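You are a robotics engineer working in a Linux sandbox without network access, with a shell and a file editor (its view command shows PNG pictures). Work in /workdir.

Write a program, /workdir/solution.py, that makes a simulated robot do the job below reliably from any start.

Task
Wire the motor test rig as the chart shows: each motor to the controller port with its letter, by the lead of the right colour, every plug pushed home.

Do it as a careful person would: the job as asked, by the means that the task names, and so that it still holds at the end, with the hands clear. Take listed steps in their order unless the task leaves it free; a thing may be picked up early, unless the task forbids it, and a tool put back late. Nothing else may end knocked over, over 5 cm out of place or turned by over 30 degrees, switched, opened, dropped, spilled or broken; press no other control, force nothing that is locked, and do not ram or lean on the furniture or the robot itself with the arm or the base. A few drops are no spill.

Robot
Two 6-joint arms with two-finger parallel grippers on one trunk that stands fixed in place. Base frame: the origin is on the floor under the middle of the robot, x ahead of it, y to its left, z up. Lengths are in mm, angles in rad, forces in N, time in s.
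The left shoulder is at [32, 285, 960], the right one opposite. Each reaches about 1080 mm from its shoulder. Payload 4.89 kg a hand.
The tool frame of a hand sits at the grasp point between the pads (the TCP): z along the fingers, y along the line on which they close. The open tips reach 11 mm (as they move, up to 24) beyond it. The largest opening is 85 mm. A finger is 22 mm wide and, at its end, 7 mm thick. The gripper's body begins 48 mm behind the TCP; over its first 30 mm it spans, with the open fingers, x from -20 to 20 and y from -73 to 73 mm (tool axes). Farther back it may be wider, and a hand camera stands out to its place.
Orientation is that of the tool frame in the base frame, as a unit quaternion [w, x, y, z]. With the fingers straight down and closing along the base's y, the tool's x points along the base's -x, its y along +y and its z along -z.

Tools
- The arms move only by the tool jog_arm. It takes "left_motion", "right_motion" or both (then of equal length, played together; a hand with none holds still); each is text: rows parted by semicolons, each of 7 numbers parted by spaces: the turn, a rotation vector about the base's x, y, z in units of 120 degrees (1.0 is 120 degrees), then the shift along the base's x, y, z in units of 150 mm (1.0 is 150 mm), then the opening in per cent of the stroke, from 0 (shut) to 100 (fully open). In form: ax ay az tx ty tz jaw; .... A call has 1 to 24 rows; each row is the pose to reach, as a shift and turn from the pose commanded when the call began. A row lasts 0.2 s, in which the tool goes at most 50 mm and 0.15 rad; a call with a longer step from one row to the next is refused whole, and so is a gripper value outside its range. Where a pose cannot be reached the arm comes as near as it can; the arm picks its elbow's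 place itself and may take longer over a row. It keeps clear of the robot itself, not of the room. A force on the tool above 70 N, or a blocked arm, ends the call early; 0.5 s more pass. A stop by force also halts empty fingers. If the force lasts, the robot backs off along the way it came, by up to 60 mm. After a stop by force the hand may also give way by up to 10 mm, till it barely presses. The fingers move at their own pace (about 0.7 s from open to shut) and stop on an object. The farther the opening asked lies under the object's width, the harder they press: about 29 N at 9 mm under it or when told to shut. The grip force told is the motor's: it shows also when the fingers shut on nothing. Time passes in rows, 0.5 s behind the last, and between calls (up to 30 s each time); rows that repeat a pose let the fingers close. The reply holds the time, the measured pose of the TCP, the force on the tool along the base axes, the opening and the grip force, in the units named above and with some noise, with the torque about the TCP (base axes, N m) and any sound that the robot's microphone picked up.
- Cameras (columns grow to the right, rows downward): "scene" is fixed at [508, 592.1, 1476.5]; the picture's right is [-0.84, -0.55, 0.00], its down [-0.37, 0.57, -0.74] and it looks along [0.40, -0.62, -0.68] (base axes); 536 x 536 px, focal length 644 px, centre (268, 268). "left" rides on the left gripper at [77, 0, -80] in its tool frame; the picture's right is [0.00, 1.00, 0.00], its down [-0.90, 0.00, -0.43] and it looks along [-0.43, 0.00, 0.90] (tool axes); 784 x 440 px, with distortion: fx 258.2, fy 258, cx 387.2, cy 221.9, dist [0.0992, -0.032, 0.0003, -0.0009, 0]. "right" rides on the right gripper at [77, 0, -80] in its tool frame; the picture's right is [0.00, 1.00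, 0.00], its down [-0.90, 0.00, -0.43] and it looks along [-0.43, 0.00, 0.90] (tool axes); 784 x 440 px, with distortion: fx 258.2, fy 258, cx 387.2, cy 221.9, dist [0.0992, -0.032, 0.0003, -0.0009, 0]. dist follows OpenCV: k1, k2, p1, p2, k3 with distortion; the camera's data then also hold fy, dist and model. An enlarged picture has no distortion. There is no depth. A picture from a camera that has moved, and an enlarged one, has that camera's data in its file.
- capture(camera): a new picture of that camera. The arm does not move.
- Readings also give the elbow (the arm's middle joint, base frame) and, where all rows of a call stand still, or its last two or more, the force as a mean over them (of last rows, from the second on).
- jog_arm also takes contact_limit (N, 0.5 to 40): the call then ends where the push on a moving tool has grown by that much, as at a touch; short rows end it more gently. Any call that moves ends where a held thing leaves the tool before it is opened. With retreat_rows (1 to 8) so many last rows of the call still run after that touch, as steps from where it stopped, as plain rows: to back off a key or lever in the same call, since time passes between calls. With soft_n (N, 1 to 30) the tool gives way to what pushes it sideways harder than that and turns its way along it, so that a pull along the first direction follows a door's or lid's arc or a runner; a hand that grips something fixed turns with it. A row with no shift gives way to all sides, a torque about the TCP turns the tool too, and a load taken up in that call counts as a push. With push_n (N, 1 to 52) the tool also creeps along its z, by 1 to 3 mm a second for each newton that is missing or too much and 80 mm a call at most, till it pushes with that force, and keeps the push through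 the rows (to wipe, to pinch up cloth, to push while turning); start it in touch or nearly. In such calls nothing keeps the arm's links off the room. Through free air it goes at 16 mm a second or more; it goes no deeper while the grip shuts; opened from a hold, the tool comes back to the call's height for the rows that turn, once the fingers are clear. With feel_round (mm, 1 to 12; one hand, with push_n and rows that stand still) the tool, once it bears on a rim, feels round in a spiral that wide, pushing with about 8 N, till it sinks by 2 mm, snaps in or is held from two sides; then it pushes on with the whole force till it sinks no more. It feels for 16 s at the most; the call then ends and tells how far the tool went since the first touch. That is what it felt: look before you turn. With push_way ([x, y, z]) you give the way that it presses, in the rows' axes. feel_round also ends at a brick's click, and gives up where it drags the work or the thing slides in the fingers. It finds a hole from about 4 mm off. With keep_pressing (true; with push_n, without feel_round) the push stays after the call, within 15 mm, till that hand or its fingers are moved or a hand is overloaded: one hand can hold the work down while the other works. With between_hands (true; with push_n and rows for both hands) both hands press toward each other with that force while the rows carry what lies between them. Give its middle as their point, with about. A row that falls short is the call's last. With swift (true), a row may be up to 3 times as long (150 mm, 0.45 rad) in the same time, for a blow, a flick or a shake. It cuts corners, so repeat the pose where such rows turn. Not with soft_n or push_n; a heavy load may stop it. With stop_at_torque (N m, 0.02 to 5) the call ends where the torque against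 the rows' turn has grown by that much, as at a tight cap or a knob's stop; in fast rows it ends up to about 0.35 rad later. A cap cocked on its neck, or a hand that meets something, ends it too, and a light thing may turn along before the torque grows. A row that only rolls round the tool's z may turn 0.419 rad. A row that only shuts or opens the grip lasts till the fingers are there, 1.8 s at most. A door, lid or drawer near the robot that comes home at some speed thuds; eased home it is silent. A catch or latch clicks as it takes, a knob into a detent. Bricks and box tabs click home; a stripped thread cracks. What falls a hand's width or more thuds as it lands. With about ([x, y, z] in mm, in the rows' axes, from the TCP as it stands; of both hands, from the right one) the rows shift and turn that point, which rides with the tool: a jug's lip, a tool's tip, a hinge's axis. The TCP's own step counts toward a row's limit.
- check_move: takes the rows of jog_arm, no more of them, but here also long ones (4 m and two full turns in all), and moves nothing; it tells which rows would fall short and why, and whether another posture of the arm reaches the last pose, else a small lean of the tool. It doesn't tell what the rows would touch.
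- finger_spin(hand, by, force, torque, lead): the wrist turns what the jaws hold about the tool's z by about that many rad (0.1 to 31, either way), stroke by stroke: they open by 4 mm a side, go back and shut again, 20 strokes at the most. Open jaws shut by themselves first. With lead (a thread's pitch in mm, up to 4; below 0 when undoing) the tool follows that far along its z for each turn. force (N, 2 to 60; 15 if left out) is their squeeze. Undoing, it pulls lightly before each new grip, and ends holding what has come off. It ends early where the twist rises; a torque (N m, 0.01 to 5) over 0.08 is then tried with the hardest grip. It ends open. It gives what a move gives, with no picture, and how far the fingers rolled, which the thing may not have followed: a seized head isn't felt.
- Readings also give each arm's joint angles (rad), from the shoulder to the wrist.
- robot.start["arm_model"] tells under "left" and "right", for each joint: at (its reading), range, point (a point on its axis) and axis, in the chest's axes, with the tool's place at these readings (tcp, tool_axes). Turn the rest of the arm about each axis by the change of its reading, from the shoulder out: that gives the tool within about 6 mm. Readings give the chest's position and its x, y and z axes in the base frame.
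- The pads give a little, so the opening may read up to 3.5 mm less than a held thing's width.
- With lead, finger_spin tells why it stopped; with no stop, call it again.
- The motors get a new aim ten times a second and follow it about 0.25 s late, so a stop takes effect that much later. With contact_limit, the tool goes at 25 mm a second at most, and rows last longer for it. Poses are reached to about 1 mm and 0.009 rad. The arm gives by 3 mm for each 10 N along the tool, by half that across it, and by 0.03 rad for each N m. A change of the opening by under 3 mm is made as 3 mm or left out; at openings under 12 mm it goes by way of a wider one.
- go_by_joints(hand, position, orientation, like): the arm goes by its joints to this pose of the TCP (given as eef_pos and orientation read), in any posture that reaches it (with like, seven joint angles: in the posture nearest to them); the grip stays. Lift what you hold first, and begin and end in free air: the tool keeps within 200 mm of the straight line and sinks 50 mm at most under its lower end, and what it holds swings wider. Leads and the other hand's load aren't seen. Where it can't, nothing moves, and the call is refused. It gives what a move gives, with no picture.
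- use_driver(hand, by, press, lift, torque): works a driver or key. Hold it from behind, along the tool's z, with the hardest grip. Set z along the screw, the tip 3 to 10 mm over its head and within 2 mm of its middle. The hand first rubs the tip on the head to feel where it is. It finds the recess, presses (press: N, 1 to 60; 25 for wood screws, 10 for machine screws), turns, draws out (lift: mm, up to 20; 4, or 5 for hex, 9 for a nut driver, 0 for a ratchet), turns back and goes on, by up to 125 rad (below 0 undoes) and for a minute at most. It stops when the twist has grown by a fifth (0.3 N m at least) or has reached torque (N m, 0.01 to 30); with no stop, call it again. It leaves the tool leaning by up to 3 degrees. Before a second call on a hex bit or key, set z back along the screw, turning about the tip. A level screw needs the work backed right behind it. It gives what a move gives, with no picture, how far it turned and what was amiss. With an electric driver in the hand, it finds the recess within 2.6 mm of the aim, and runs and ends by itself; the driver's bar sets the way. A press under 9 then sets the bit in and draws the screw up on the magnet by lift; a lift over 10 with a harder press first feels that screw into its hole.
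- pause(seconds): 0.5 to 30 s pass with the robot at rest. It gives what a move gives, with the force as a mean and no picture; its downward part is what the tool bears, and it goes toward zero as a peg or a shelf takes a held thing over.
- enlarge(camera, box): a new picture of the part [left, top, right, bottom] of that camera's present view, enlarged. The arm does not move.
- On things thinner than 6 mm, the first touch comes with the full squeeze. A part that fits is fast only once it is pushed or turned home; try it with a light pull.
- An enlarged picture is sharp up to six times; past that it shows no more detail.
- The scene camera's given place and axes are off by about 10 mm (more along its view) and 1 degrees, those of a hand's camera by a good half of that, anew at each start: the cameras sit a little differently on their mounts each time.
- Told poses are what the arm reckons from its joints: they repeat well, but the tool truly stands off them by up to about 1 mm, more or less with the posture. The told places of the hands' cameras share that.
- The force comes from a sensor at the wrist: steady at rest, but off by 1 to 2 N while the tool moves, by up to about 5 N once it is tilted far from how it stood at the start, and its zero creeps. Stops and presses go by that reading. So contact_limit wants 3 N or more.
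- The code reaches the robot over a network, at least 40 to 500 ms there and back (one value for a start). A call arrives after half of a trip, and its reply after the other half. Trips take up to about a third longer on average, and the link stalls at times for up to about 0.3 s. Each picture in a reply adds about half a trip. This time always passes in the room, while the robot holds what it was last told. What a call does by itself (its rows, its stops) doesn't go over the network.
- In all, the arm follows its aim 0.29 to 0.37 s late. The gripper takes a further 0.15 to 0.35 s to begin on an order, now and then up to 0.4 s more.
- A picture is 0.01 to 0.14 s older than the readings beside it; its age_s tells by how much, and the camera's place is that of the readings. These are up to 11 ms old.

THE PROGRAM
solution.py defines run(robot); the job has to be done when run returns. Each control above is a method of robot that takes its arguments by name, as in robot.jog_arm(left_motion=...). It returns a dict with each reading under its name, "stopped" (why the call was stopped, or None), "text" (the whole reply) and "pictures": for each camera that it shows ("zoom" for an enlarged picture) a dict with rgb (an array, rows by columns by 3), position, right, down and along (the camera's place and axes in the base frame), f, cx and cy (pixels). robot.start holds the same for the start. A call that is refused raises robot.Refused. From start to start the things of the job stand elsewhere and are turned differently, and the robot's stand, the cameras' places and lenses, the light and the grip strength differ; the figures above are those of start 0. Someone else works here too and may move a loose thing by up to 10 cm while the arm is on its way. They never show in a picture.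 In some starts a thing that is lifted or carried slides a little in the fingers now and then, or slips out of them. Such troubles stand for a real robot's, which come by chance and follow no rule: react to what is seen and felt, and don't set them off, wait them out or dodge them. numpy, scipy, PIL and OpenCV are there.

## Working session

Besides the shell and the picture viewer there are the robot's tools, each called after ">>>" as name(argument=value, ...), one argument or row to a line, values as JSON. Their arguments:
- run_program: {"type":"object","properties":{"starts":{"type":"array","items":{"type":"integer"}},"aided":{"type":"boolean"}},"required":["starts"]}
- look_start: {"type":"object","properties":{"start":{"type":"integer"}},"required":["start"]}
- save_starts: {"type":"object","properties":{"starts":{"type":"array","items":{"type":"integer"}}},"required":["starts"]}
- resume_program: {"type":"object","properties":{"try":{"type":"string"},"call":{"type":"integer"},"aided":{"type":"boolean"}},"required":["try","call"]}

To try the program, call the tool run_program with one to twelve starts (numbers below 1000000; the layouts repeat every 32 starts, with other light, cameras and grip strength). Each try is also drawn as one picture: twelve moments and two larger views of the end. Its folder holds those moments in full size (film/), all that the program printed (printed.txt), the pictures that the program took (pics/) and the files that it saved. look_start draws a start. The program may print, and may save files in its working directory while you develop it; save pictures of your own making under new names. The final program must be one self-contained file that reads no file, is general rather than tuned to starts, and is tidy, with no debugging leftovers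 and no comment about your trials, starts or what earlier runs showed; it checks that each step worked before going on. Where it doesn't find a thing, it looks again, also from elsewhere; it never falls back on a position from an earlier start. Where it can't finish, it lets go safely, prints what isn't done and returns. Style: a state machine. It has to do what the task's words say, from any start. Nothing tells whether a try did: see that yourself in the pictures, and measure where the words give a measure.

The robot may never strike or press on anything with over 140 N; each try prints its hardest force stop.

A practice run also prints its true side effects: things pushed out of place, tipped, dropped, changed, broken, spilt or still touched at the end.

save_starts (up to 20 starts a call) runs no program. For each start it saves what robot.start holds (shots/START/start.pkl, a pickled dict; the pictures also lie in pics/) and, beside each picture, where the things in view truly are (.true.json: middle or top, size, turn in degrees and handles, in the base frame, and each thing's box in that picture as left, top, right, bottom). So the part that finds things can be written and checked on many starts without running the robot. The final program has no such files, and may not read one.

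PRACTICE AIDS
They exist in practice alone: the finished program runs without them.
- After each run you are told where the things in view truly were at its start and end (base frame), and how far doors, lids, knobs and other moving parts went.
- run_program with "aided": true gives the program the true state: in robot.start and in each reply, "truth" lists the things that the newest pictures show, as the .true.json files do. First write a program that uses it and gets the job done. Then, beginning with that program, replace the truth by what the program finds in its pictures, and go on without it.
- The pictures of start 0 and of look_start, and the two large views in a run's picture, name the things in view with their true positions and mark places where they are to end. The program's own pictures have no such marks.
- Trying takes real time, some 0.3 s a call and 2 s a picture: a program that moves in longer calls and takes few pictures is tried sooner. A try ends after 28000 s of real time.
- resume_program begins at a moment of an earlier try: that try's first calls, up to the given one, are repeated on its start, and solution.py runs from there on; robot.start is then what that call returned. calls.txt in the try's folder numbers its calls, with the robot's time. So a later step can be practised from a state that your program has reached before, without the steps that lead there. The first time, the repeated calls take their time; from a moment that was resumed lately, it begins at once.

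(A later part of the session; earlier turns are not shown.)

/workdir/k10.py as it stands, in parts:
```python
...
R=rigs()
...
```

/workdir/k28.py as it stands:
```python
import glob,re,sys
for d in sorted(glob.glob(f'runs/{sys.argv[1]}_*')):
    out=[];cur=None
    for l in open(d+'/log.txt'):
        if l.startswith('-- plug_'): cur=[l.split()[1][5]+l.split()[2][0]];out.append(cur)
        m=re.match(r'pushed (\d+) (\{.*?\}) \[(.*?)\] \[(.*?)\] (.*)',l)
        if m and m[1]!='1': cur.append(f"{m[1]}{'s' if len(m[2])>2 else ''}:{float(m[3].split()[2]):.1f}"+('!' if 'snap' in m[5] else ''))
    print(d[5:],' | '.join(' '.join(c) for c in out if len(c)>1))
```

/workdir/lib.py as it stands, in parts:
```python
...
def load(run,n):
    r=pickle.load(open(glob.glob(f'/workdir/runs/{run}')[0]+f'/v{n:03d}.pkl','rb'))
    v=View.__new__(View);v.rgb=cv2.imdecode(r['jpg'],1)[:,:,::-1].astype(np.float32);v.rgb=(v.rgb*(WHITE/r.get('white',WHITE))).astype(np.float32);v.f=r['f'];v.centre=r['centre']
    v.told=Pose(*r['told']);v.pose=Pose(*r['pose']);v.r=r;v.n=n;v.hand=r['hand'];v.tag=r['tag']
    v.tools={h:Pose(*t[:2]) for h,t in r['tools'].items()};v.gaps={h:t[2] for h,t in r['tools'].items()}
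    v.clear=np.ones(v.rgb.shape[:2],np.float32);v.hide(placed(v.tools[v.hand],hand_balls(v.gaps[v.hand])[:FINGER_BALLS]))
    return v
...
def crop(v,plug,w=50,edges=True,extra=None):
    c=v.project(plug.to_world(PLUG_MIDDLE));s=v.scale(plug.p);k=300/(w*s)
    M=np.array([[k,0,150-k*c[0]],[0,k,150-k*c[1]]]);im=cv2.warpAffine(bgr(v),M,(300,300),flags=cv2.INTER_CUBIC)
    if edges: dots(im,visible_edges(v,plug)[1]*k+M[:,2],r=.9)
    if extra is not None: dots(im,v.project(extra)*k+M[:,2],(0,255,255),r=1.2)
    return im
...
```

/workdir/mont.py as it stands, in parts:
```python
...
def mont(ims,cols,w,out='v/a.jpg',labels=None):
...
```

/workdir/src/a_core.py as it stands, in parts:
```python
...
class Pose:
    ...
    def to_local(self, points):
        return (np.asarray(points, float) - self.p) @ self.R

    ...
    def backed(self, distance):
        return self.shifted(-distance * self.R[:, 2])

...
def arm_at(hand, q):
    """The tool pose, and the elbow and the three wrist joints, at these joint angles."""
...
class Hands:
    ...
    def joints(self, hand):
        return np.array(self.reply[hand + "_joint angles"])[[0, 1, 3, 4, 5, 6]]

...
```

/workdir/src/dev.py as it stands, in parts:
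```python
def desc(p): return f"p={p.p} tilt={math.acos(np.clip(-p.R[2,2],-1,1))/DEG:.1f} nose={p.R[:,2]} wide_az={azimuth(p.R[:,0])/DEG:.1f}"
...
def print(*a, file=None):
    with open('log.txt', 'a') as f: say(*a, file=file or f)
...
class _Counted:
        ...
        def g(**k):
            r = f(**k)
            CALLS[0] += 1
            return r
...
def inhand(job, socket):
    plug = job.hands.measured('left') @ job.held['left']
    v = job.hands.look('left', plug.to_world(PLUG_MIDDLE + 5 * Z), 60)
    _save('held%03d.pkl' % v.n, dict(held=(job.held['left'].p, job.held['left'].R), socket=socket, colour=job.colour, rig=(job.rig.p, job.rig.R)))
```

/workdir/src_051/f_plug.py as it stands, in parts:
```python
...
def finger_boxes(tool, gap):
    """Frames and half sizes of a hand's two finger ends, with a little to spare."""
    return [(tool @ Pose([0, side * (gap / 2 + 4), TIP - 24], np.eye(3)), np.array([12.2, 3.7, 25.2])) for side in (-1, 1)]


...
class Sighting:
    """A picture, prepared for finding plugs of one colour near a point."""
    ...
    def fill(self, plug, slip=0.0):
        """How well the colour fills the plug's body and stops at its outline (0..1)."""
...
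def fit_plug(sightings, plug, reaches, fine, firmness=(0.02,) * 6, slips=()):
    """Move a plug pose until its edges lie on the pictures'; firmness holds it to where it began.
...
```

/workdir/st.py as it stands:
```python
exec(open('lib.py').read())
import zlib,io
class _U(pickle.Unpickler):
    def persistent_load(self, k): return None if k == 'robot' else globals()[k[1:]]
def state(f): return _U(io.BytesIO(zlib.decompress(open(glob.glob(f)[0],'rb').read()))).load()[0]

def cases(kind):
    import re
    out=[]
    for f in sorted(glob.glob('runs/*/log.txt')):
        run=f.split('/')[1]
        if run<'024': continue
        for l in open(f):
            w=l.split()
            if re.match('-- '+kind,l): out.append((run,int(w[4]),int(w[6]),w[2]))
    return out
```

View /workdir/v/a.jpg

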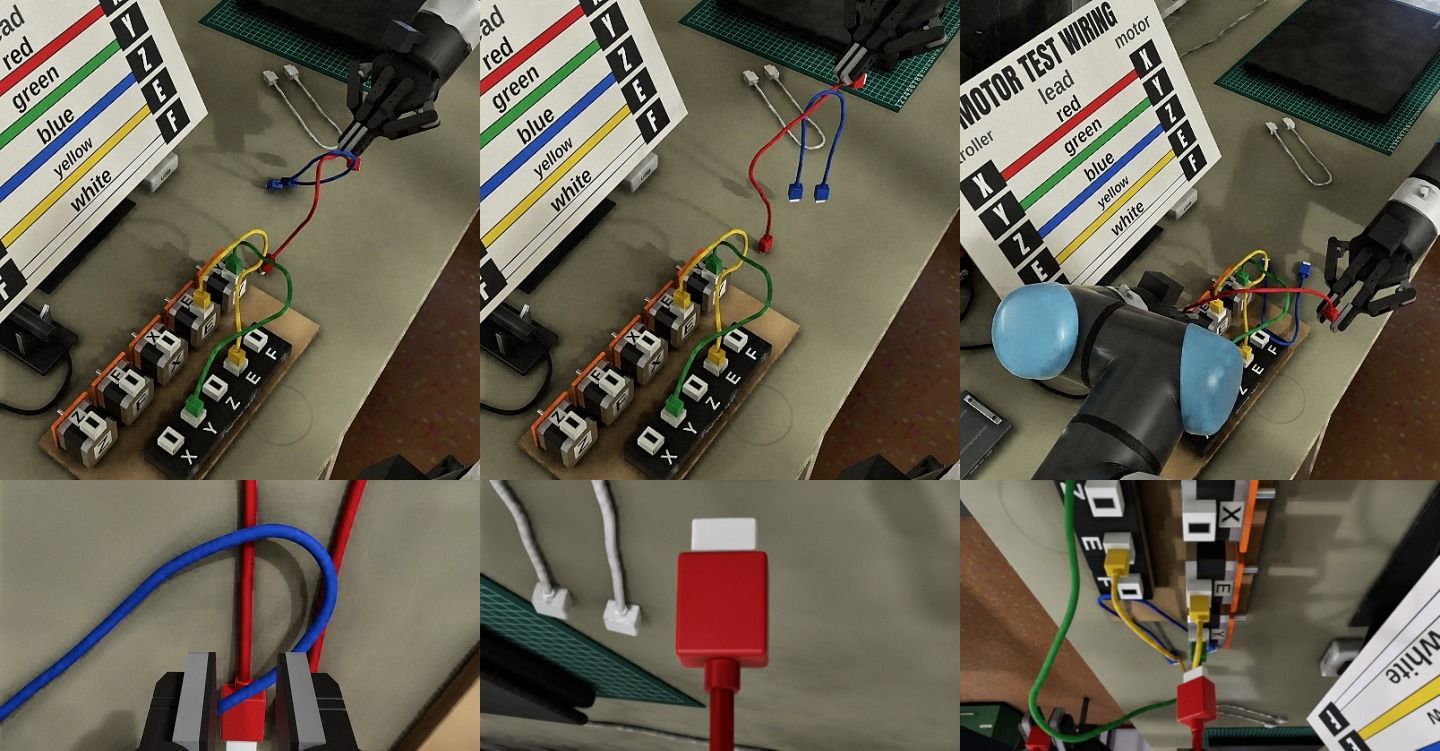

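```bash
cd /workdir && for s in 43 58; do grep -B5 -A8 "SETBACK" runs/053_start$s/log.txt | cut -c1-150; done; grep -h "plug fit" runs/05[13]*/log.txt | awk '{printf "%.1f\n", $3}' | sort | uniq -c | paste -s; grep -h "close fit" runs/05[13]*/log.txt | tr -d '[]' | awk '{printf "%.1f\n", $5}' | sort | uniq -c | paste -s;  python3 k28.py 053 | cut -c1-330
```

```text
-- let_hang green call 51 pic 19 t 91.5
-- pinch_second green call 55 pic 19 t 100.6
plug fit 1.5018308262736926 (array([0.83, 0.76]), array([-0.11,  0.19, -0.08, -0.24]))
plug p=[-12.75  -9.15   3.29] tilt=3.6 nose=[-0.02  0.06 -1.  ] wide_az=16.0
close fit [0.83 0.76 0.19] [ 0.27  0.13 -0.45] [0.01 0.1  0.06]
SETBACK green ['pinch_second', 'take_hanging', 'grasp_plug'] the green plug is not where it was seen
-- recover green call 69 pic 22 t 125.6
-- let_hang green call 72 pic 22 t 133.2
-- pinch_second green call 73 pic 22 t 134.5
plug fit 1.4901670636717492 (array([0.81, 0.77]), array([-0.1 ,  0.21, -0.13, -0.24]))
plug p=[ -7.92 -12.75   0.58] tilt=3.1 nose=[-0.02  0.05 -1.  ] wide_az=18.1
close fit [0.79 0.78 0.63] [ 0.17  0.17 -0.52] [ 0.31  0.24 -0.1 ]
gap 14.9
-- plug_motor green call 86 pic 25 t 159.1
-- unhook blue call 372 pic 82 t 677.9
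-- take_first blue call 372 pic 82 t 677.9
plug fit 1.5112237320713962 (array([0.7 , 0.87]), array([-0.2 , -0.02,  0.12,  0.13]))
plug p=[ -2.51 -26.34 -27.5 ] tilt=10.0 nose=[ 0.02 -0.17 -0.98] wide_az=-96.2
close fit [0.7  0.87 0.27] [ 0.02 -0.1  -0.54] [0.02 0.46 0.27]
SETBACK blue ['take_first', 'take_hanging', 'grasp_plug'] the blue plug is not where it was seen
-- recover blue call 382 pic 85 t 692.2
-- lift_lead blue call 384 pic 85 t 697.1
-- unhook blue call 385 pic 85 t 698.0
-- take_first blue call 385 pic 85 t 698.0
plug fit 1.5171096094512335 (array([0.74, 0.84]), array([-0.14,  0.21,  0.22, -0.08]))
plug p=[ -3.61 -22.55 -24.13] tilt=9.3 nose=[ 0.02 -0.16 -0.99] wide_az=-94.3
close fit [0.72 0.83 0.79] [-0.35  0.64  0.82] [0.12 0.29 0.19]
gap 15.2
      6 0.0	      1 0.9	      4 1.0	      1 1.1	      3 1.2	     16 1.3	     71 1.4	    212 1.5	     55 1.6
      2 0.2	      7 0.3	      3 0.4	      1 0.5	     19 0.6	     80 0.7	    201 0.8	     18 0.9
053_start35 mg 12:6.3 22:6.3 3:6.3 10s:3.9 12:3.0 22:2.9 30:-0.5! | pg 12:4.5 22:-0.3! | my 12:5.8 22:0.6! | py 12:5.6 22:0.7! | mr 12:5.8 22:0.7! | pr 12:4.0 22:0.3! | mw 12:5.4 22:0.9! | pw 12:4.1 22:0.7! | mb 12:7.1 22:7.2 3:7.1 10s:3.6 12:3.8 22:-0.1! | pb 12:5.6 22:1.9 30:0.2!
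053_start39 mg 12:5.3 22:0.1! | pg 12:5.8 22:0.6! | my 12:2.9 22:-0.1! | py 12:6.9 22:4.2 30:0.7! | mr 12:6.1 22:6.1 3:6.1 10s:5.4 12:4.0 22:0.0! | pr 12:5.9 22:0.3!
053_start42 mg 12:7.3 22:7.1 3:7.2 10s:6.4 12:5.4 22:4.2 30:1.6! | pg 12:5.8 22:5.7 3:5.7 10s:3.5 12:0.7! | my 12:7.5 22:3.5! | py 12:4.6 22:1.9! | mr 12:6.4 22:3.5 30:2.4 38:1.9 15:7.1 28:-3.2 | mw 12:7.9 22:7.8 3:8.1 10s:5.7 12:5.8 22:3.1 30:0.8! | pw 12:7.8 22:7.5 3:7.5 10s:5.1 12:1.7! | mb 12:6.5 22:5.9 3:5.8 10s:5.5 12:5.6 
053_start43 mg 12:2.4 22:-0.8! | pg 12:0.3! | my 12:4.6 22:1.6 30:-0.3! | py 12:5.8 22:0.4! | mr 12:6.6 22:6.5 3:6.6 10s:2.6 12:-0.5! | pr 12:1.9 22:0.2! | mw 12:5.9 22:0.7! | pw 12:6.2 22:0.7! | mb 12:3.6 22:-0.3! | pb 12:6.3 22:6.0 3:6.1 10s:5.2 12:3.2 22:0.6!
053_start44 mg 12:7.2 22:6.2 3:6.2 10s:4.9 12:4.8 22:4.8 30:0.8! | pg 12:7.1 22:6.5 3:7.4 10s:4.5 12:4.5 22:4.3 30:0.4! | my 12:7.5 22:6.0 3:6.5 10s:4.5 12:4.5 22:4.3 30:0.4! | py 12:5.7 22:-0.1! | mr 12:7.0 22:5.8 3:7.0 10s:4.8 12:4.7 22:3.8 30:0.3! | pr 12:6.2 22:1.5 30:0.1! | mw 12:7.4 22:5.8 3:4.9 10s:3.5 12:2.5 22:0.5! | pw
053_start45 mg 12:5.9 22:5.8 3:5.9 10s:4.1 12:3.4 22:3.2 30:-0.5! | pg 12:5.4 22:0.7! | my 12:5.9 22:1.1! | py 12:6.3 22:0.9! | mr 12:4.7 22:-0.1! | pr 12:5.6 22:5.4 3:5.3 10s:3.3 12:3.2 22:-0.2! | mw 12:8.8 22:3.8! | pw 12:7.5 22:7.4 3:7.5 10s:5.1 12:4.9 22:2.3 30:0.1! | mb 12:2.3 22:0.0! | pb 12:5.9 22:5.5 3:5.5 10s:5.1 12:5.3
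053_start52 mg 12:6.0 22:0.2! | pg 12:5.5 22:5.2 3:5.3 10s:1.6 12:0.0! | my 12:6.2 22:5.5 3:5.4 10s:5.4 12:5.3 22:2.5 30:-0.3! | py 12:6.2 22:6.1 3:6.1 10s:4.8 12:4.7 22:1.9 30:0.3! | mr 12:6.1 22:2.4 30:0.3! | pr 12:5.8 22:5.6 3:3.1 10s:2.8 12:2.2 22:-0.1! | mw 12:6.0 22:3.4 30:0.5! | pw 12:6.5 22:6.4 3:6.5 10s:4.5 12:4.5 22:0.
053_start55 mg 12:5.9 22:2.6 30:-0.3! | pg 12:4.0 22:0.5! | my 12:3.9 22:0.6! | py 12:6.4 22:6.3 3:6.4 10s:2.5 12:2.4 22:0.4! | mr 12:8.1 22:8.1 3:8.1 10s:4.9 12:4.7 22:1.1! | pr 12:2.0! | mw 12:6.4 22:1.0! | pw 12:2.6 22:0.9! | mb 12:5.9 22:5.4 3:5.5 10s:4.8 12:3.6 22:3.6 30:-0.4! | pb 12:6.2 22:1.2!
053_start56 mg 12:6.8 22:4.5 30:0.7! | pg 12:5.1 22:0.3! | my 12:7.9 22:7.8 3:7.8 10s:4.3 12:2.5! | py 12:6.3 22:6.2 3:6.3 10s:4.1 12:4.1 22:3.0 30:-0.4! | mr 12:5.9 22:3.3 30:-0.6! | pr 12:5.9 22:0.3! | mw 12:6.4 22:2.2 30:0.4! | pw 12:6.8 22:6.1 3:6.1 10s:5.5 12:5.1 22:3.7 30:0.4! | mb 12:5.0 22:0.8! | pb 12:6.5 22:0.8!
053_start58 mg 12:3.8 22:-0.4! | pg 12:6.0 22:5.2 3:5.3 10s:4.1 12:4.0 22:1.4 30:-0.0! | my 12:1.8! | py 12:6.2 22:0.9! | mr 12:5.8 22:1.1! | pr 12:6.5 22:6.0 3:3.8 10s:3.4 12:3.5 22:0.3! | mw 12:6.6 22:1.1! | pw 12:6.6 22:1.1! | mb 12:5.6 22:0.9! | pb 12:7.2 22:7.0 3:1.9!
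053_start60 mg 12:5.2 22:5.0 30:-0.4! | pg 12:6.2 22:0.2! | my 12:6.9 22:6.8 3:6.9 10s:5.9 12:4.8 22:2.3 30:0.9! | py 12:3.0 22:0.4! | mr 12:6.6 22:6.5 3:6.5 10s:0.8! | pr 12:5.6 22:0.8! | mw 12:6.2 22:1.0! | pw 12:8.2 22:8.1 3:8.1 10s:4.8 12:1.7! | mb 12:6.0 22:5.8 3:5.8 10s:5.8 12:4.1 22:1.9! | pb 12:4.0 22:0.7!
053_start63 mg 12:0.6! | pg 12:6.3 22:6.0 3:5.4 10s:3.5 12:2.4 22:0.5! | my 12:7.5 22:4.0! | py 12:5.7 22:0.4! | mr 12:3.5 22:1.3! | pr 12:4.5 22:0.1! | mw 12:5.0 22:2.0! | pw 12:8.3 22:3.2! | mb 12:2.8! | pb 12:6.0 22:0.6!
```

```bash
cd /workdir && cat > k34.py <<'EOF'
exec(open('lib.py').read())
import sys,re
def inhands(pat):
    for f in sorted(glob.glob(f'runs/{pat}/held*.pkl')):
        run=f.split('/')[1];n=int(f[-7:-4]);r=pickle.load(open(f,'rb'));v=load(run,n)
        yield run,n,v,Pose(*r['held']),r['socket'],r['colour']
if __name__=='__main__':
    ims=[];lab=[]
    for pat in sys.argv[1:]:
        for run,n,v,held,socket,colour in inhands(pat):
            v.clear[:]=1
            plug=v.tools['left']@held
            ims.append(crop(v,plug,45));lab.append(f'{run[9:]} {n} {"pm"[socket>4]}')
    mont(ims,7,210,labels=lab)
EOF
python3 k34.py 053_start42 053_start45
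```

```text
(no output)
```

View /workdir/v/a.jpg

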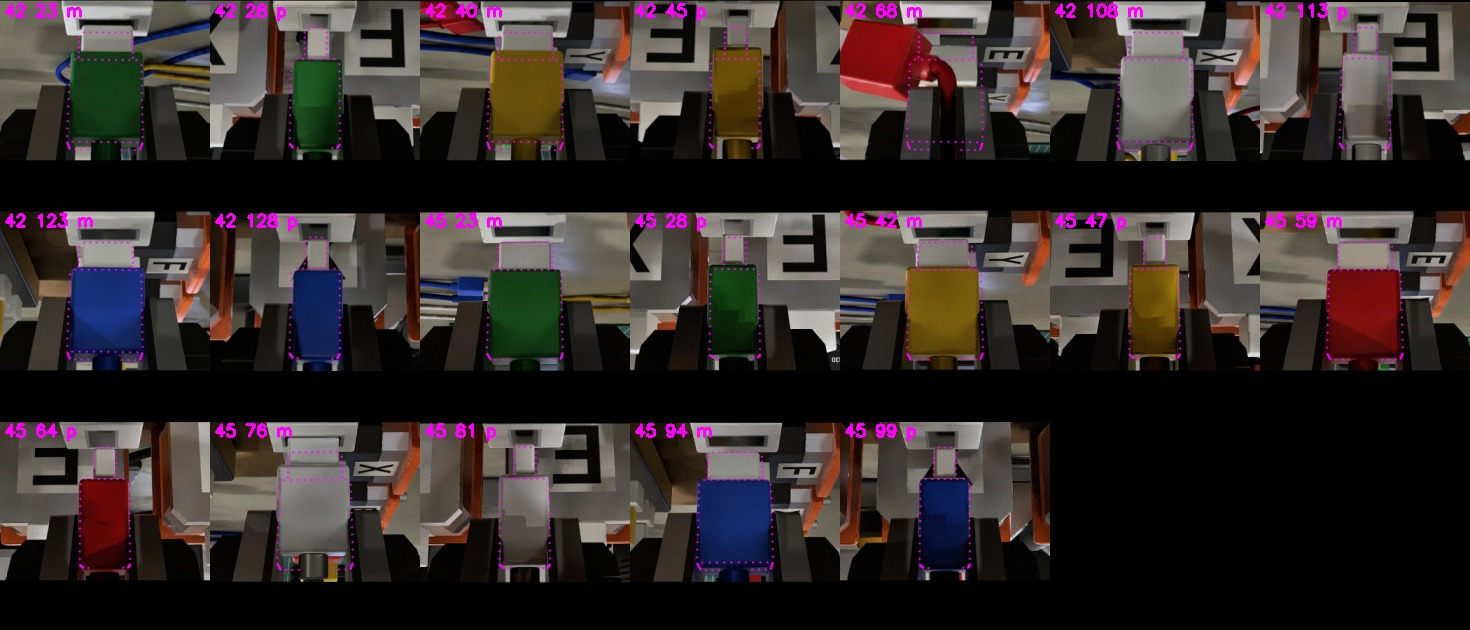

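```bash
cd /workdir && cat > k35.py <<'EOF'
exec(open('k34.py').read().split("if __name__")[0])
def held_plug(v,tool,held,gap,colour,free):
    v.clear[:]=1
    plug=tool@held
    s=Sighting(v,colour,plug.p,finger_boxes(tool,gap))
    across=np.abs(held.R[1])>0.7
    firm=np.r_[np.where(across,0.02,free)[:2],0.02,50,50,50]
    fits=[fit_plug([s],plug.backed(-d),(1.0,0.7,0.5),True,firm) for d in (0,-2,2,4,6,8)]
    return fits
for d in sorted(glob.glob('runs/053_*')):
    run=d.split('/')[1]
    ends=[];prev=None
    for l in open(d+'/log.txt'):
        m=re.match(r'pushed (\d+) (\{.*?\}) \[(.*?)\]',l)
        if m and m[1]=='1': 
            if prev!='1': ends.append(np.array(m[3].split(),float))
        if m: prev=m[1]
    for (run,n,v,held,socket,colour),e in zip(inhands(run),ends):
        tool=v.tools['left'];plug=tool@held
        rig=Pose(*pickle.load(open(f'{d}/held{n:03d}.pkl','rb'))['rig'])
        fits=held_plug(v,tool,held,v.gaps['left'],colour,0.02)
        f=max(fits,key=lambda f:f.agreement[0])
        sl=(f.plug.p-plug.p)@rig.R
        others=[g.agreement[0] for g in fits if abs((g.plug.p-f.plug.p)[2])>1]
        print(run[9:],n,'pm'[socket>4]+colour[0],'%.2f %.2f'%(f.agreement[0],max(others+[0])),sl.round(1),(-e).round(1))
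EOF
python3 k35.py | paste - - | cut -c1-150
```

```text
35 27 mg 0.63 0.58 [ 0.2  0.3 -0.3] [-0.2  1.2  0.5]	35 32 pg 0.80 0.66 [0.  0.2 0.1] [0.2 0.2 0.4]
35 44 my 0.78 0.58 [ 0.1 -0.1 -1.4] [-0.1  0.6 -0.5]	35 49 py 0.74 0.66 [-1.5  0.1 -0. ] [-1.2  0.4 -0.1]
35 61 mr 0.75 0.56 [ 0.   0.1 -0.8] [-0.3  0.5 -0.1]	35 66 pr 0.76 0.63 [-1.8  0.1 -0.1] [ 0.1  0.2 -0.3]
35 78 mw 0.63 0.58 [-0.   1.3 -1.5] [-0.2 -0.4 -0.9]	35 83 pw 0.71 0.69 [-2.1 -0.  -6.4] [ 0.3  0.6 -0.7]
35 95 mb 0.72 0.53 [ 0.1  1.5 -0.6] [-0.2  1.   0.2]	35 100 pb 0.73 0.63 [-1.   0.2  0. ] [ 0.1  0.4 -0.2]
39 48 mg 0.63 0.54 [-0.1  1.1  0.3] [ 0.1 -0.3 -0.1]	39 53 pg 0.78 0.58 [-0.2 -0.3 -0.7] [-0.2 -0.4 -0.5]
39 69 my 0.59 0.56 [-0.2  0.2 -7.4] [-0.1 -0.1  0.1]	39 74 py 0.69 0.59 [-1.1 -0.1 -1.3] [-0.9 -0.5 -0.6]
39 86 mr 0.58 0.57 [0.  1.9 1.5] [ 0.4  0.2 -0.1]	39 91 pr 0.73 0.61 [ 0.3 -0.  -1.2] [-0.4 -0.5 -0.2]
42 23 mg 0.67 0.55 [ 0.2  0.4 -1.6] [-0.1 -0.2 -1.6]	42 28 pg 0.89 0.59 [-0.2  0.6  0.2] [ 0.4  0.6 -0.2]
42 40 my 0.64 0.59 [ 0.3  1.3 -1.3] [-0.2 -0.7 -2.2]	42 45 py 0.77 0.60 [-1.3  0.4 -2.1] [-0.9  0.3 -1.8]
42 68 mr 0.53 0.51 [-0.1  0.  -6.7] [-1.1 -1.3 -4.3]	42 108 mw 0.64 0.58 [0.2 1.9 0.2] [1.  1.3 2.3]
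42 113 pw 0.72 0.68 [-2.7  0.4 -0.1] [-0.3 -0.7 -0.8]	42 123 mb 0.60 0.53 [ 0.3 -1.4 -1.3] [ 0.8  0.4 -1.7]
42 128 pb 0.86 0.65 [0.6 0.5 0.2] [-1.1 -1.6 -1.9]	43 26 mg 0.67 0.48 [-0.2 -0.6  0.4] [-0.8 -0.3  0.8]
43 31 pg 0.74 0.64 [ 0.  -0.3 -0.5] [-0.  -0.3 -0.3]	43 43 my 0.62 0.56 [-0.6  0.9  1.3] [-0.8 -0.6  0.4]
43 48 py 0.85 0.69 [ 0.1 -0.6 -0.6] [ 0.4 -0.2 -0.4]	43 64 mr 0.67 0.53 [-0.7  2.1  0.4] [-0.9  1.2  0.5]
43 69 pr 0.81 0.66 [-0.5 -0.4 -0.4] [-0.4 -0.3 -0.2]	43 83 mw 0.69 0.58 [-0.5  1.4  0.5] [-0.7 -1.  -0.7]
43 88 pw 0.77 0.64 [-0.7 -0.5 -0.3] [ 0.4  0.1 -0.7]	43 98 mb 0.56 0.53 [-0.4  0.7  0.4] [-0.9 -0.4  0.3]
43 103 pb 0.77 0.59 [ 0.2 -0.2 -0.6] [ 0.2 -0.1 -0.6]	44 23 mg 0.61 0.53 [-0.2  1.4  0. ] [ 1.7  0.3 -0.8]
44 28 pg 0.67 0.59 [ 0.3 -0.6 -0.7] [ 0.2 -0.  -0.5]	44 40 my 0.57 0.54 [-0.5 -0.6 -1.2] [-1.  -0.7 -0.4]
44 45 py 0.80 0.62 [-0.1 -0.5 -0.3] [-0.2 -0.3 -0.2]	44 57 mr 0.58 0.54 [-0.3  3.6  0.8] [-1.2 -0.1 -0.4]
44 62 pr 0.72 0.55 [ 0.1 -0.3 -0.1] [-0.4 -0.3 -0.1]	44 75 mw 0.59 0.53 [-0.   0.6 -1. ] [-1.2 -0.2 -0.6]
44 80 pw 0.80 0.77 [-0.6 -0.4 -0.3] [-0.9 -0.6 -0.3]	44 90 mb 0.63 0.55 [-0.5  2.5  0.6] [ 1.9 -0.3 -0.4]
44 95 pb 0.80 0.66 [ 0.3 -0.4 -1.3] [-0.3 -0.2 -0.6]	45 23 mg 0.78 0.55 [ 0.   0.1 -0.2] [-0.2  0.5  0.5]
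45 28 pg 0.70 0.66 [-0.6 -0.3 -0.7] [-0.4 -0.4 -0.7]	45 42 my 0.71 0.61 [-0.5  0.1 -1. ] [-0.3 -0.4 -0.5]
45 47 py 0.78 0.72 [-1.3 -0.1 -0.5] [ 0.3 -0.2 -0.9]	45 59 mr 0.65 0.55 [-0.2 -0.3 -0.3] [-0.1 -0.   0.1]
45 64 pr 0.81 0.72 [-1.1 -0.2  0.3] [ 0.3 -0.3  0.2]	45 76 mw 0.65 0.59 [-0.3  0.8 -3.5] [-0.4 -0.2 -3.8]
45 81 pw 0.75 0.72 [-1.9 -0.1  0.1] [ 0.2 -0.1  0. ]	45 94 mb 0.69 0.61 [-0.2  0.2  0. ] [ 0.  -0.2  0. ]
45 99 pb 0.81 0.69 [-0.9 -0.1  0.3] [-0.3  0.1  0.1]	52 25 mg 0.73 0.53 [-0.1 -0.2 -0.7] [-0.2  0.4 -0.2]
52 30 pg 0.68 0.60 [-1.3 -0.3  0.5] [ 0.4  0.2 -0. ]	52 42 my 0.81 0.54 [-0.2  0.2 -0.2] [0.1 0.4 0.3]
52 47 py 0.71 0.61 [-2.  -0.1  0.1] [ 0.1  0.1 -0.4]	52 61 mr 0.71 0.58 [ 0.   0.3 -0.6] [-0.4  0.9 -0.3]
52 66 pr 0.68 0.53 [-1.1 -0.2  0.2] [ 1.3 -0.3  0.1]	52 80 mw 0.67 0.58 [-0.2 -0.1 -1.3] [-0.2 -0.2 -0.4]
52 85 pw 0.68 0.54 [-1.5 -0.4  0.1] [ 0.2 -0.1 -0.6]	52 95 mb 0.52 0.52 [-0.1 -1.  -8.3] [ 0.1 -0.2 -0.6]
52 100 pb 0.67 0.50 [-1.4 -0.2 -0.7] [ 0.7  0.2 -0.8]	55 23 mg 0.56 0.48 [-0.2  1.2  0.3] [-0.3  0.4  0.3]
55 28 pg 0.76 0.63 [-1.5 -0.2 -0.2] [ 0.  -0.1 -0.5]	55 42 my 0.61 0.50 [-0.3  3.2  0.7] [-0.4  0.4 -0.6]
55 47 py 0.65 0.64 [-2.2 -0.  -0.2] [ 0.2 -0.2 -0.4]	55 59 mr 0.63 0.54 [ 0.2  0.4 -1.5] [-0.6 -0.4 -1.2]
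55 64 pr 0.78 0.62 [-1.  -0.2 -0.5] [ 0.2  0.2 -2. ]	55 76 mw 0.53 0.52 [-0.2  1.7 -0.8] [-0.4 -0.8 -1. ]
55 81 pw 0.81 0.73 [-0.5 -0.2 -1.2] [-0.1  0.2 -0.8]	55 93 mb 0.57 0.56 [-0.1 -0.2 -1.1] [-0.3  0.7  0.4]
55 98 pb 0.71 0.69 [-0.2 -0.3 -1.5] [ 0.2 -0.2 -0.7]	56 23 mg 0.53 0.47 [-0.  -1.3 -2.1] [ 0.2 -0.5 -0.7]
56 28 pg 0.80 0.58 [-0.6  0.6  0.1] [ 0.2 -0.  -0.3]	56 42 my 0.70 0.60 [ 0.6  0.7 -1.9] [ 0.4  0.7 -2.5]
56 47 py 0.82 0.61 [-1.3  0.7 -0.3] [-0.1  0.5  0.3]	56 63 mr 0.62 0.59 [-0.  -1.1 -0.6] [0.1 0.6 0.5]
56 68 pr 0.78 0.57 [-0.4  0.2 -0. ] [ 0.3  0.2 -0.3]	56 81 mw 0.65 0.57 [ 0.1 -2.  -1.5] [ 0.2 -0.5 -0.5]
56 87 pw 0.73 0.67 [-0.9  0.2 -0.4] [ 0.7  0.3 -0.3]	56 97 mb 0.60 0.44 [-0.1 -0.8 -0.8] [-0.   0.4  0.1]
56 102 pb 0.87 0.61 [-0.1  0.5 -0.5] [ 0.2  0.2 -0.8]	58 23 mg 0.62 0.59 [-0.4 -0.3  0.2] [-0.2  0.4  0.4]
58 28 pg 0.74 0.59 [ 0.3 -0.5 -0.1] [-0.4 -0.6 -0.2]	58 40 my 0.72 0.60 [-0.4  2.5 -0.2] [-0.3 -0.2 -1.8]
58 45 py 0.75 0.66 [ 0.3 -0.2 -0.8] [ 0.2 -0.2 -0.8]	58 57 mr 0.66 0.60 [-0.3  2.3  0.4] [-0.1 -0.2 -0.3]
58 62 pr 0.75 0.61 [ 0.9 -0.3 -0.8] [ 0.1 -0.3 -0.3]	58 74 mw 0.70 0.62 [-0.3  1.  -0.2] [-0.  -0.8 -1.1]
58 79 pw 0.71 0.65 [ 0.2 -0.3 -1.1] [-0.3 -0.2 -1. ]	58 94 mb 0.76 0.61 [-0.4  2.9  0.5] [-0.3 -0.1 -1. ]
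58 99 pb 0.70 0.64 [ 0.  -0.6 -1. ] [ 0.4 -0.4 -1.8]	60 38 mg 0.77 0.58 [ 0.2  0.4 -0.2] [-0.1  0.8  0.4]
60 43 pg 0.86 0.58 [-0.8  0.4 -0. ] [-0.  -0.4 -0.2]	60 57 my 0.61 0.61 [ 0.2 -0.6 -1.4] [ 1.7 -1.  -0.9]
60 62 py 0.85 0.72 [-1.4  0.8 -0.1] [ 0.1 -0.3 -0.4]	60 74 mr 0.78 0.59 [ 0.5 -0.1 -0.3] [ 0.6 -0.2 -0.8]
60 79 pr 0.70 0.65 [-1.1  0.4 -0.4] [-0.2 -0.3 -0.4]	60 91 mw 0.63 0.53 [ 0.2 -0.3 -1.3] [ 0.7 -0.9 -1. ]
60 96 pw 0.78 0.68 [-0.7  0.1 -8. ] [ 1.2 -0.1 -1.6]	60 106 mb 0.52 0.51 [ 0.4  0.5 -1.3] [ 0.3 -0.5 -0.6]
60 111 pb 0.74 0.63 [ 0.2  0.2 -0.8] [ 0.  -0.5 -0.7]	63 23 mg 0.69 0.62 [ 0.2 -0.8 -1.2] [-0.1 -0.8 -0.6]
63 28 pg 0.65 0.64 [-0.6 -0.4 -4.1] [ 0.3  0.1 -0.5]	63 40 my 0.61 0.57 [-0.   1.  -3.1] [-0.7 -0.6 -4. ]
63 45 py 0.71 0.61 [-2.6 -0.   0.1] [-0.1  0.3 -0.2]	63 57 mr 0.65 0.56 [ 0.2  0.4 -1. ] [-0.2 -0.2 -1.2]
63 62 pr 0.62 0.60 [ 0.1  0.2 -0.1] [ 0.4  0.1 -0.1]	63 74 mw 0.62 0.58 [-0.1 -0.2 -1.1] [-0.4 -1.  -0.9]
63 81 pw 0.74 0.65 [-2.  -0.1 -1.3] [-0.3  0.6 -2. ]	63 91 mb 0.61 0.61 [-0.   0.5 -2.7] [-0.3 -0.2 -2.8]
63 96 pb 0.76 0.74 [-1.4  0.4 -0.3] [ 0.1  0.1 -0.6]	
```

```bash
cd /workdir && cat > k35.py <<'EOF'
exec(open('k34.py').read().split("if __name__")[0])
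rows=[]
for d in sorted(glob.glob('runs/053_*')):
    run=d.split('/')[1]
    ends=[];prev=None
    for l in open(d+'/log.txt'):
        m=re.match(r'pushed (\d+) (\{.*?\}) \[(.*?)\]',l)
        if m and m[1]=='1' and prev!='1': ends.append(np.array(m[3].split(),float))
        if m: prev=m[1]
    for (run,n,v,held,socket,colour),e in zip(inhands(run),ends):
        if run.endswith('42') and n>=68: continue
        tool=v.tools['left'];plug=tool@held
        v.clear[:]=1
        s=Sighting(v,colour,plug.p,finger_boxes(tool,v.gaps['left']))
        firm=np.r_[np.where(np.abs(held.R[1,:2])>0.7,0.02,3.0),0.02,50,50,50]
        fits=[fit_plug([s],plug.backed(-d),(1.0,0.7,0.5),True,firm) for d in np.arange(-3,9,1.5)]
        rows.append((run[9:],n,colour,e[2],[(plug.to_local(f.plug.p)[2],f.agreement[0],s.fill(f.plug)) for f in fits]))
pickle.dump(rows,open('v/inhand.pkl','wb'))
for wf,ws in ((0,0),(0,.01),(.5,0),(.5,.01),(1,.01),(.5,.02)):
    err=[];bad=[]
    for run,n,c,e,fs in rows:
        z=max(fs,key=lambda f:f[1]+wf*f[2]-ws*abs(f[0]))[0];err.append(z-e)
        if abs(z-e)>1.7: bad.append((run,n,c[0],round(float(z),1),float(e)))
    print(wf,ws,np.median(err),np.std(err),bad)
EOF
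python3 k35.py
```

```text
0 0 0.1377037066615246 1.0767998999728388 [('39', 69, 'y', 7.5, -0.1), ('43', 43, 'y', 2.8, -0.4), ('55', 47, 'y', 2.1, 0.39), ('60', 96, 'w', 8.1, 1.65)]
0 0.01 0.13273196006911223 0.5745154464582325 [('43', 43, 'y', 2.8, -0.4), ('55', 47, 'y', 2.1, 0.39)]
0.5 0 0.14361432645235206 0.7308223276356043 [('35', 83, 'w', 6.5, 0.74), ('55', 47, 'y', 2.1, 0.39)]
0.5 0.01 0.13343540625790853 0.5004823387015029 [('55', 47, 'y', 2.1, 0.39)]
1 0.01 0.15781704018189344 0.7588896289209961 [('35', 83, 'w', 6.5, 0.74), ('55', 47, 'y', 2.1, 0.39)]
0.5 0.02 0.1260990411316732 0.5254506831854946 [('55', 47, 'y', 2.1, 0.39)]
```

```bash
cd /workdir && sed -n '/pinch_second white call 57/,+14p' runs/053_start39/log.txt | cut -c1-170; grep -E "^#(58[3-9]|59[0-9]|60[0-2]) " runs/053_start39/moves.txt | cut -c1-150 | sed 's/ rt[0-9]* / /'; grep -E "^(carry|lay|pinned)" runs/053_start39/log.txt | paste -s | cut -c1-600; python3 - <<'EOF'
exec(open('lib.py').read())
d='runs/053_start39/'
ims=[cv2.imread(f) for f in sorted(glob.glob(d+'peek_*fail.jpg'))[-3:]]
mont(ims,3,480)
EOF
```

```text
-- pinch_second white call 572 pic 132 t 1020.0
plug fit 1.3740710574754131 (array([0.64, 0.78]), array([-0.1 , -0.02,  0.1 , -0.06]))
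plug p=[10.29 -1.51  0.71] tilt=48.7 nose=[ 0.74  0.15 -0.66] wide_az=-46.1
swing (0, array([-50,   0,  50]))
plug fit 1.41850700746057 (array([0.71, 0.78]), array([-0.13,  0.05,  0.07, -0.13]))
plug p=[ 0.37  2.16 -0.37] tilt=49.0 nose=[ 0.74  0.16 -0.66] wide_az=-45.8
SETBACK white ['pinch_second', 'take_hanging', 'grasp_plug', 'travel', 'move', 'go'] a move ended early: stopped in row 11 (right hand): the arm was blocked (forearm on s
-- recover white call 591 pic 136 t 1057.9
-- give_up white call 592 pic 136 t 1059.1
-- choose_lead white call 598 pic 136 t 1088.9
lead 261 False []
-- pick_cord blue call 600 pic 137 t 1093.7
touch 2.495863047407852 lean 10.000000000000012 [ 101.05 -513.77    2.  ]
-- lift_lead blue call 607 pic 138 t 1104.0
-- unhook blue call 608 pic 138 t 1107.3
#583 1043.3 go<move<take_hanging<pinch_second left 5 [ 846.1   27.  1274. ] [ 846.5   26.5 1273.9] F [ 1.3  1.3 -2.1] gap 14.7   
#584 1046.1 go<move<travel<look_from right 10 [ 731.   -52.6 1195.2] [ 731.1  -52.5 1195.3] F [ 0.8  0.5 -0.2] gap 60.5   
#586 1049.1 go<move<travel<look_from right 10 [ 656.2   80.5 1254.6] [ 656.5   81.3 1254.7] F [0.5 0.  0.1] gap 60.5   
#587 1050.8 go<move<travel<look_from right 5 [ 692.1   70.9 1195.2] [ 692.2   71.2 1195.3] F [-0.5  1.2  0.9] gap 60.5   
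#589 1055.2 go<move<travel<grasp_plug right 9 [ 620.4   31.1 1092.9] [ 619.8   30.7 1093. ] F [0.4 1.9 0.6] gap 35.3   
#590 1057.9 go<move<travel<grasp_plug right 11 [788.8  -8.8 990.6] [786.9  -8.3 994.2] F [ 1.6 -0.5 -0.5] gap 35.3  stopped in row 11 (right ha
#593 1060.4 jaws<release<withdraw<let_all_go right 3 [786.7  -8.1 994.2] [786.7  -8.1 994.2] F [ 1.3 -0.3 -0.5] gap 35.3   ['stops so far: 1']
#594 1061.6 go<move<release<withdraw right 4 [763.  -47.5 974.6] [775.6 -20.7 995.1] F [ 1.9 -0.7 -1.2] gap 35.3  stopped in row 4 (right hand)
#595 1080.0 feel<set_down<let_all_go<give_up left 24 [846.6  26.5 834. ] [845.9  27.1 834.5] F [ 0.9  1.4 -1. ] gap 14.7 {'contact_limit': 4.0}
#596 1081.7 jaws<release<withdraw<let_all_go left 3 [846.6  26.5 834. ] [846.4  27.  834.1] F [ 1.1  1.5 -1.1] gap 28.7   ['the right forearm l
#597 1083.4 go<move<release<withdraw left 5 [835.8  86.9 867.7] [835.7  86.9 867.8] F [ 1.3  1.4 -1.5] gap 28.7   ['the right forearm leant on 
#598 1088.9 go<move<travel<withdraw left 20 [ 660.8  400.  1038.3] [ 660.7  399.8 1037.9] F [ 0.8 -0.6 -0.1] gap 28.7   ['the right forearm lea
#599 1093.7 go<move<travel<look_from right 20 [890.6 -50.1 988.6] [890.4 -50.6 987.3] F [-0.3  0.9  0.5] gap 85.0   ['the right forearm leant o
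#601 1096.7 go<move<travel<grip_cord right 8 [926.7 -59.7 818.5] [926.8 -60.1 817.7] F [-0.2 -0.1 -0.1] gap 15.0   ['hardest press of base, tru
pinned [(np.float64(270.4), 'red')]	carry (True, 73)	carry (True, 79)	carry (False, 90)	carry (False, 87)	carry (False, 92)	carry (False, 86)	carry (False, 92)	carry (False, 92)	carry (False, 88)	carry (False, 88)	carry (False, 87)	pinned []	lay [ -37.94 -646.68  286.45] [ -11.48 -393.06   31.45] 20.143711	lay [ -41.65 -665.98  286.45] [  -9.8  -412.97   31.45] 20.209766
```

```bash
cd /workdir && grep -E "^#(590|594|596|601) " runs/053_start39/moves.txt | cut -c150-700; cat > k36.py <<'EOF'
exec(open('st.py').read())
job=state('runs/053_start39/state_591_recover.bin');h=job.hands
q=h.joints('right');print(q,h.reply['right_elbow']);p,j=arm_at('right',q);print(desc(p));print(j)
print(job.rig.p)
EOF
python3 k36.py
```

```text
and): the arm was blocked (forearm on something outside); the commanded pose is now the measured one ['the right forearm leant on something, up to 30 N', 'stops so far: 1', 'stopped in row 11 (right hand): the arm was blocked (forearm on something outside); the commanded pose is now the measured one']
): the arm was blocked (forearm on something outside); the commanded pose is now the measured one ['the right forearm leant on something, up to 48 N', 'hardest press of base, trunk or arm so far: 44 N', 'stops so far: 2', 'stopped in row 4 (right hand): the arm was blocked (forearm on something outside); the commanded pose is now the measured one']
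leant on something, up to 9 N', 'hardest press of base, trunk or arm so far: 44 N', 'stops so far: 2']
unk or arm so far: 44 N', 'stops so far: 2']
[ 0.14  1.28  1.04  4.49  0.78 -0.14] [462.0, -356.9, 1084.0]
p=[786.44  -7.71 994.3 ] tilt=113.2 nose=[0.47 0.79 0.39] wide_az=-0.9
[[ 461.71 -356.32 1083.48]
 [ 745.67 -316.3   816.22]
 [ 727.95 -190.55  816.22]
 [ 672.1  -198.42  898.8 ]]
[860.77 461.54 748.25]
```

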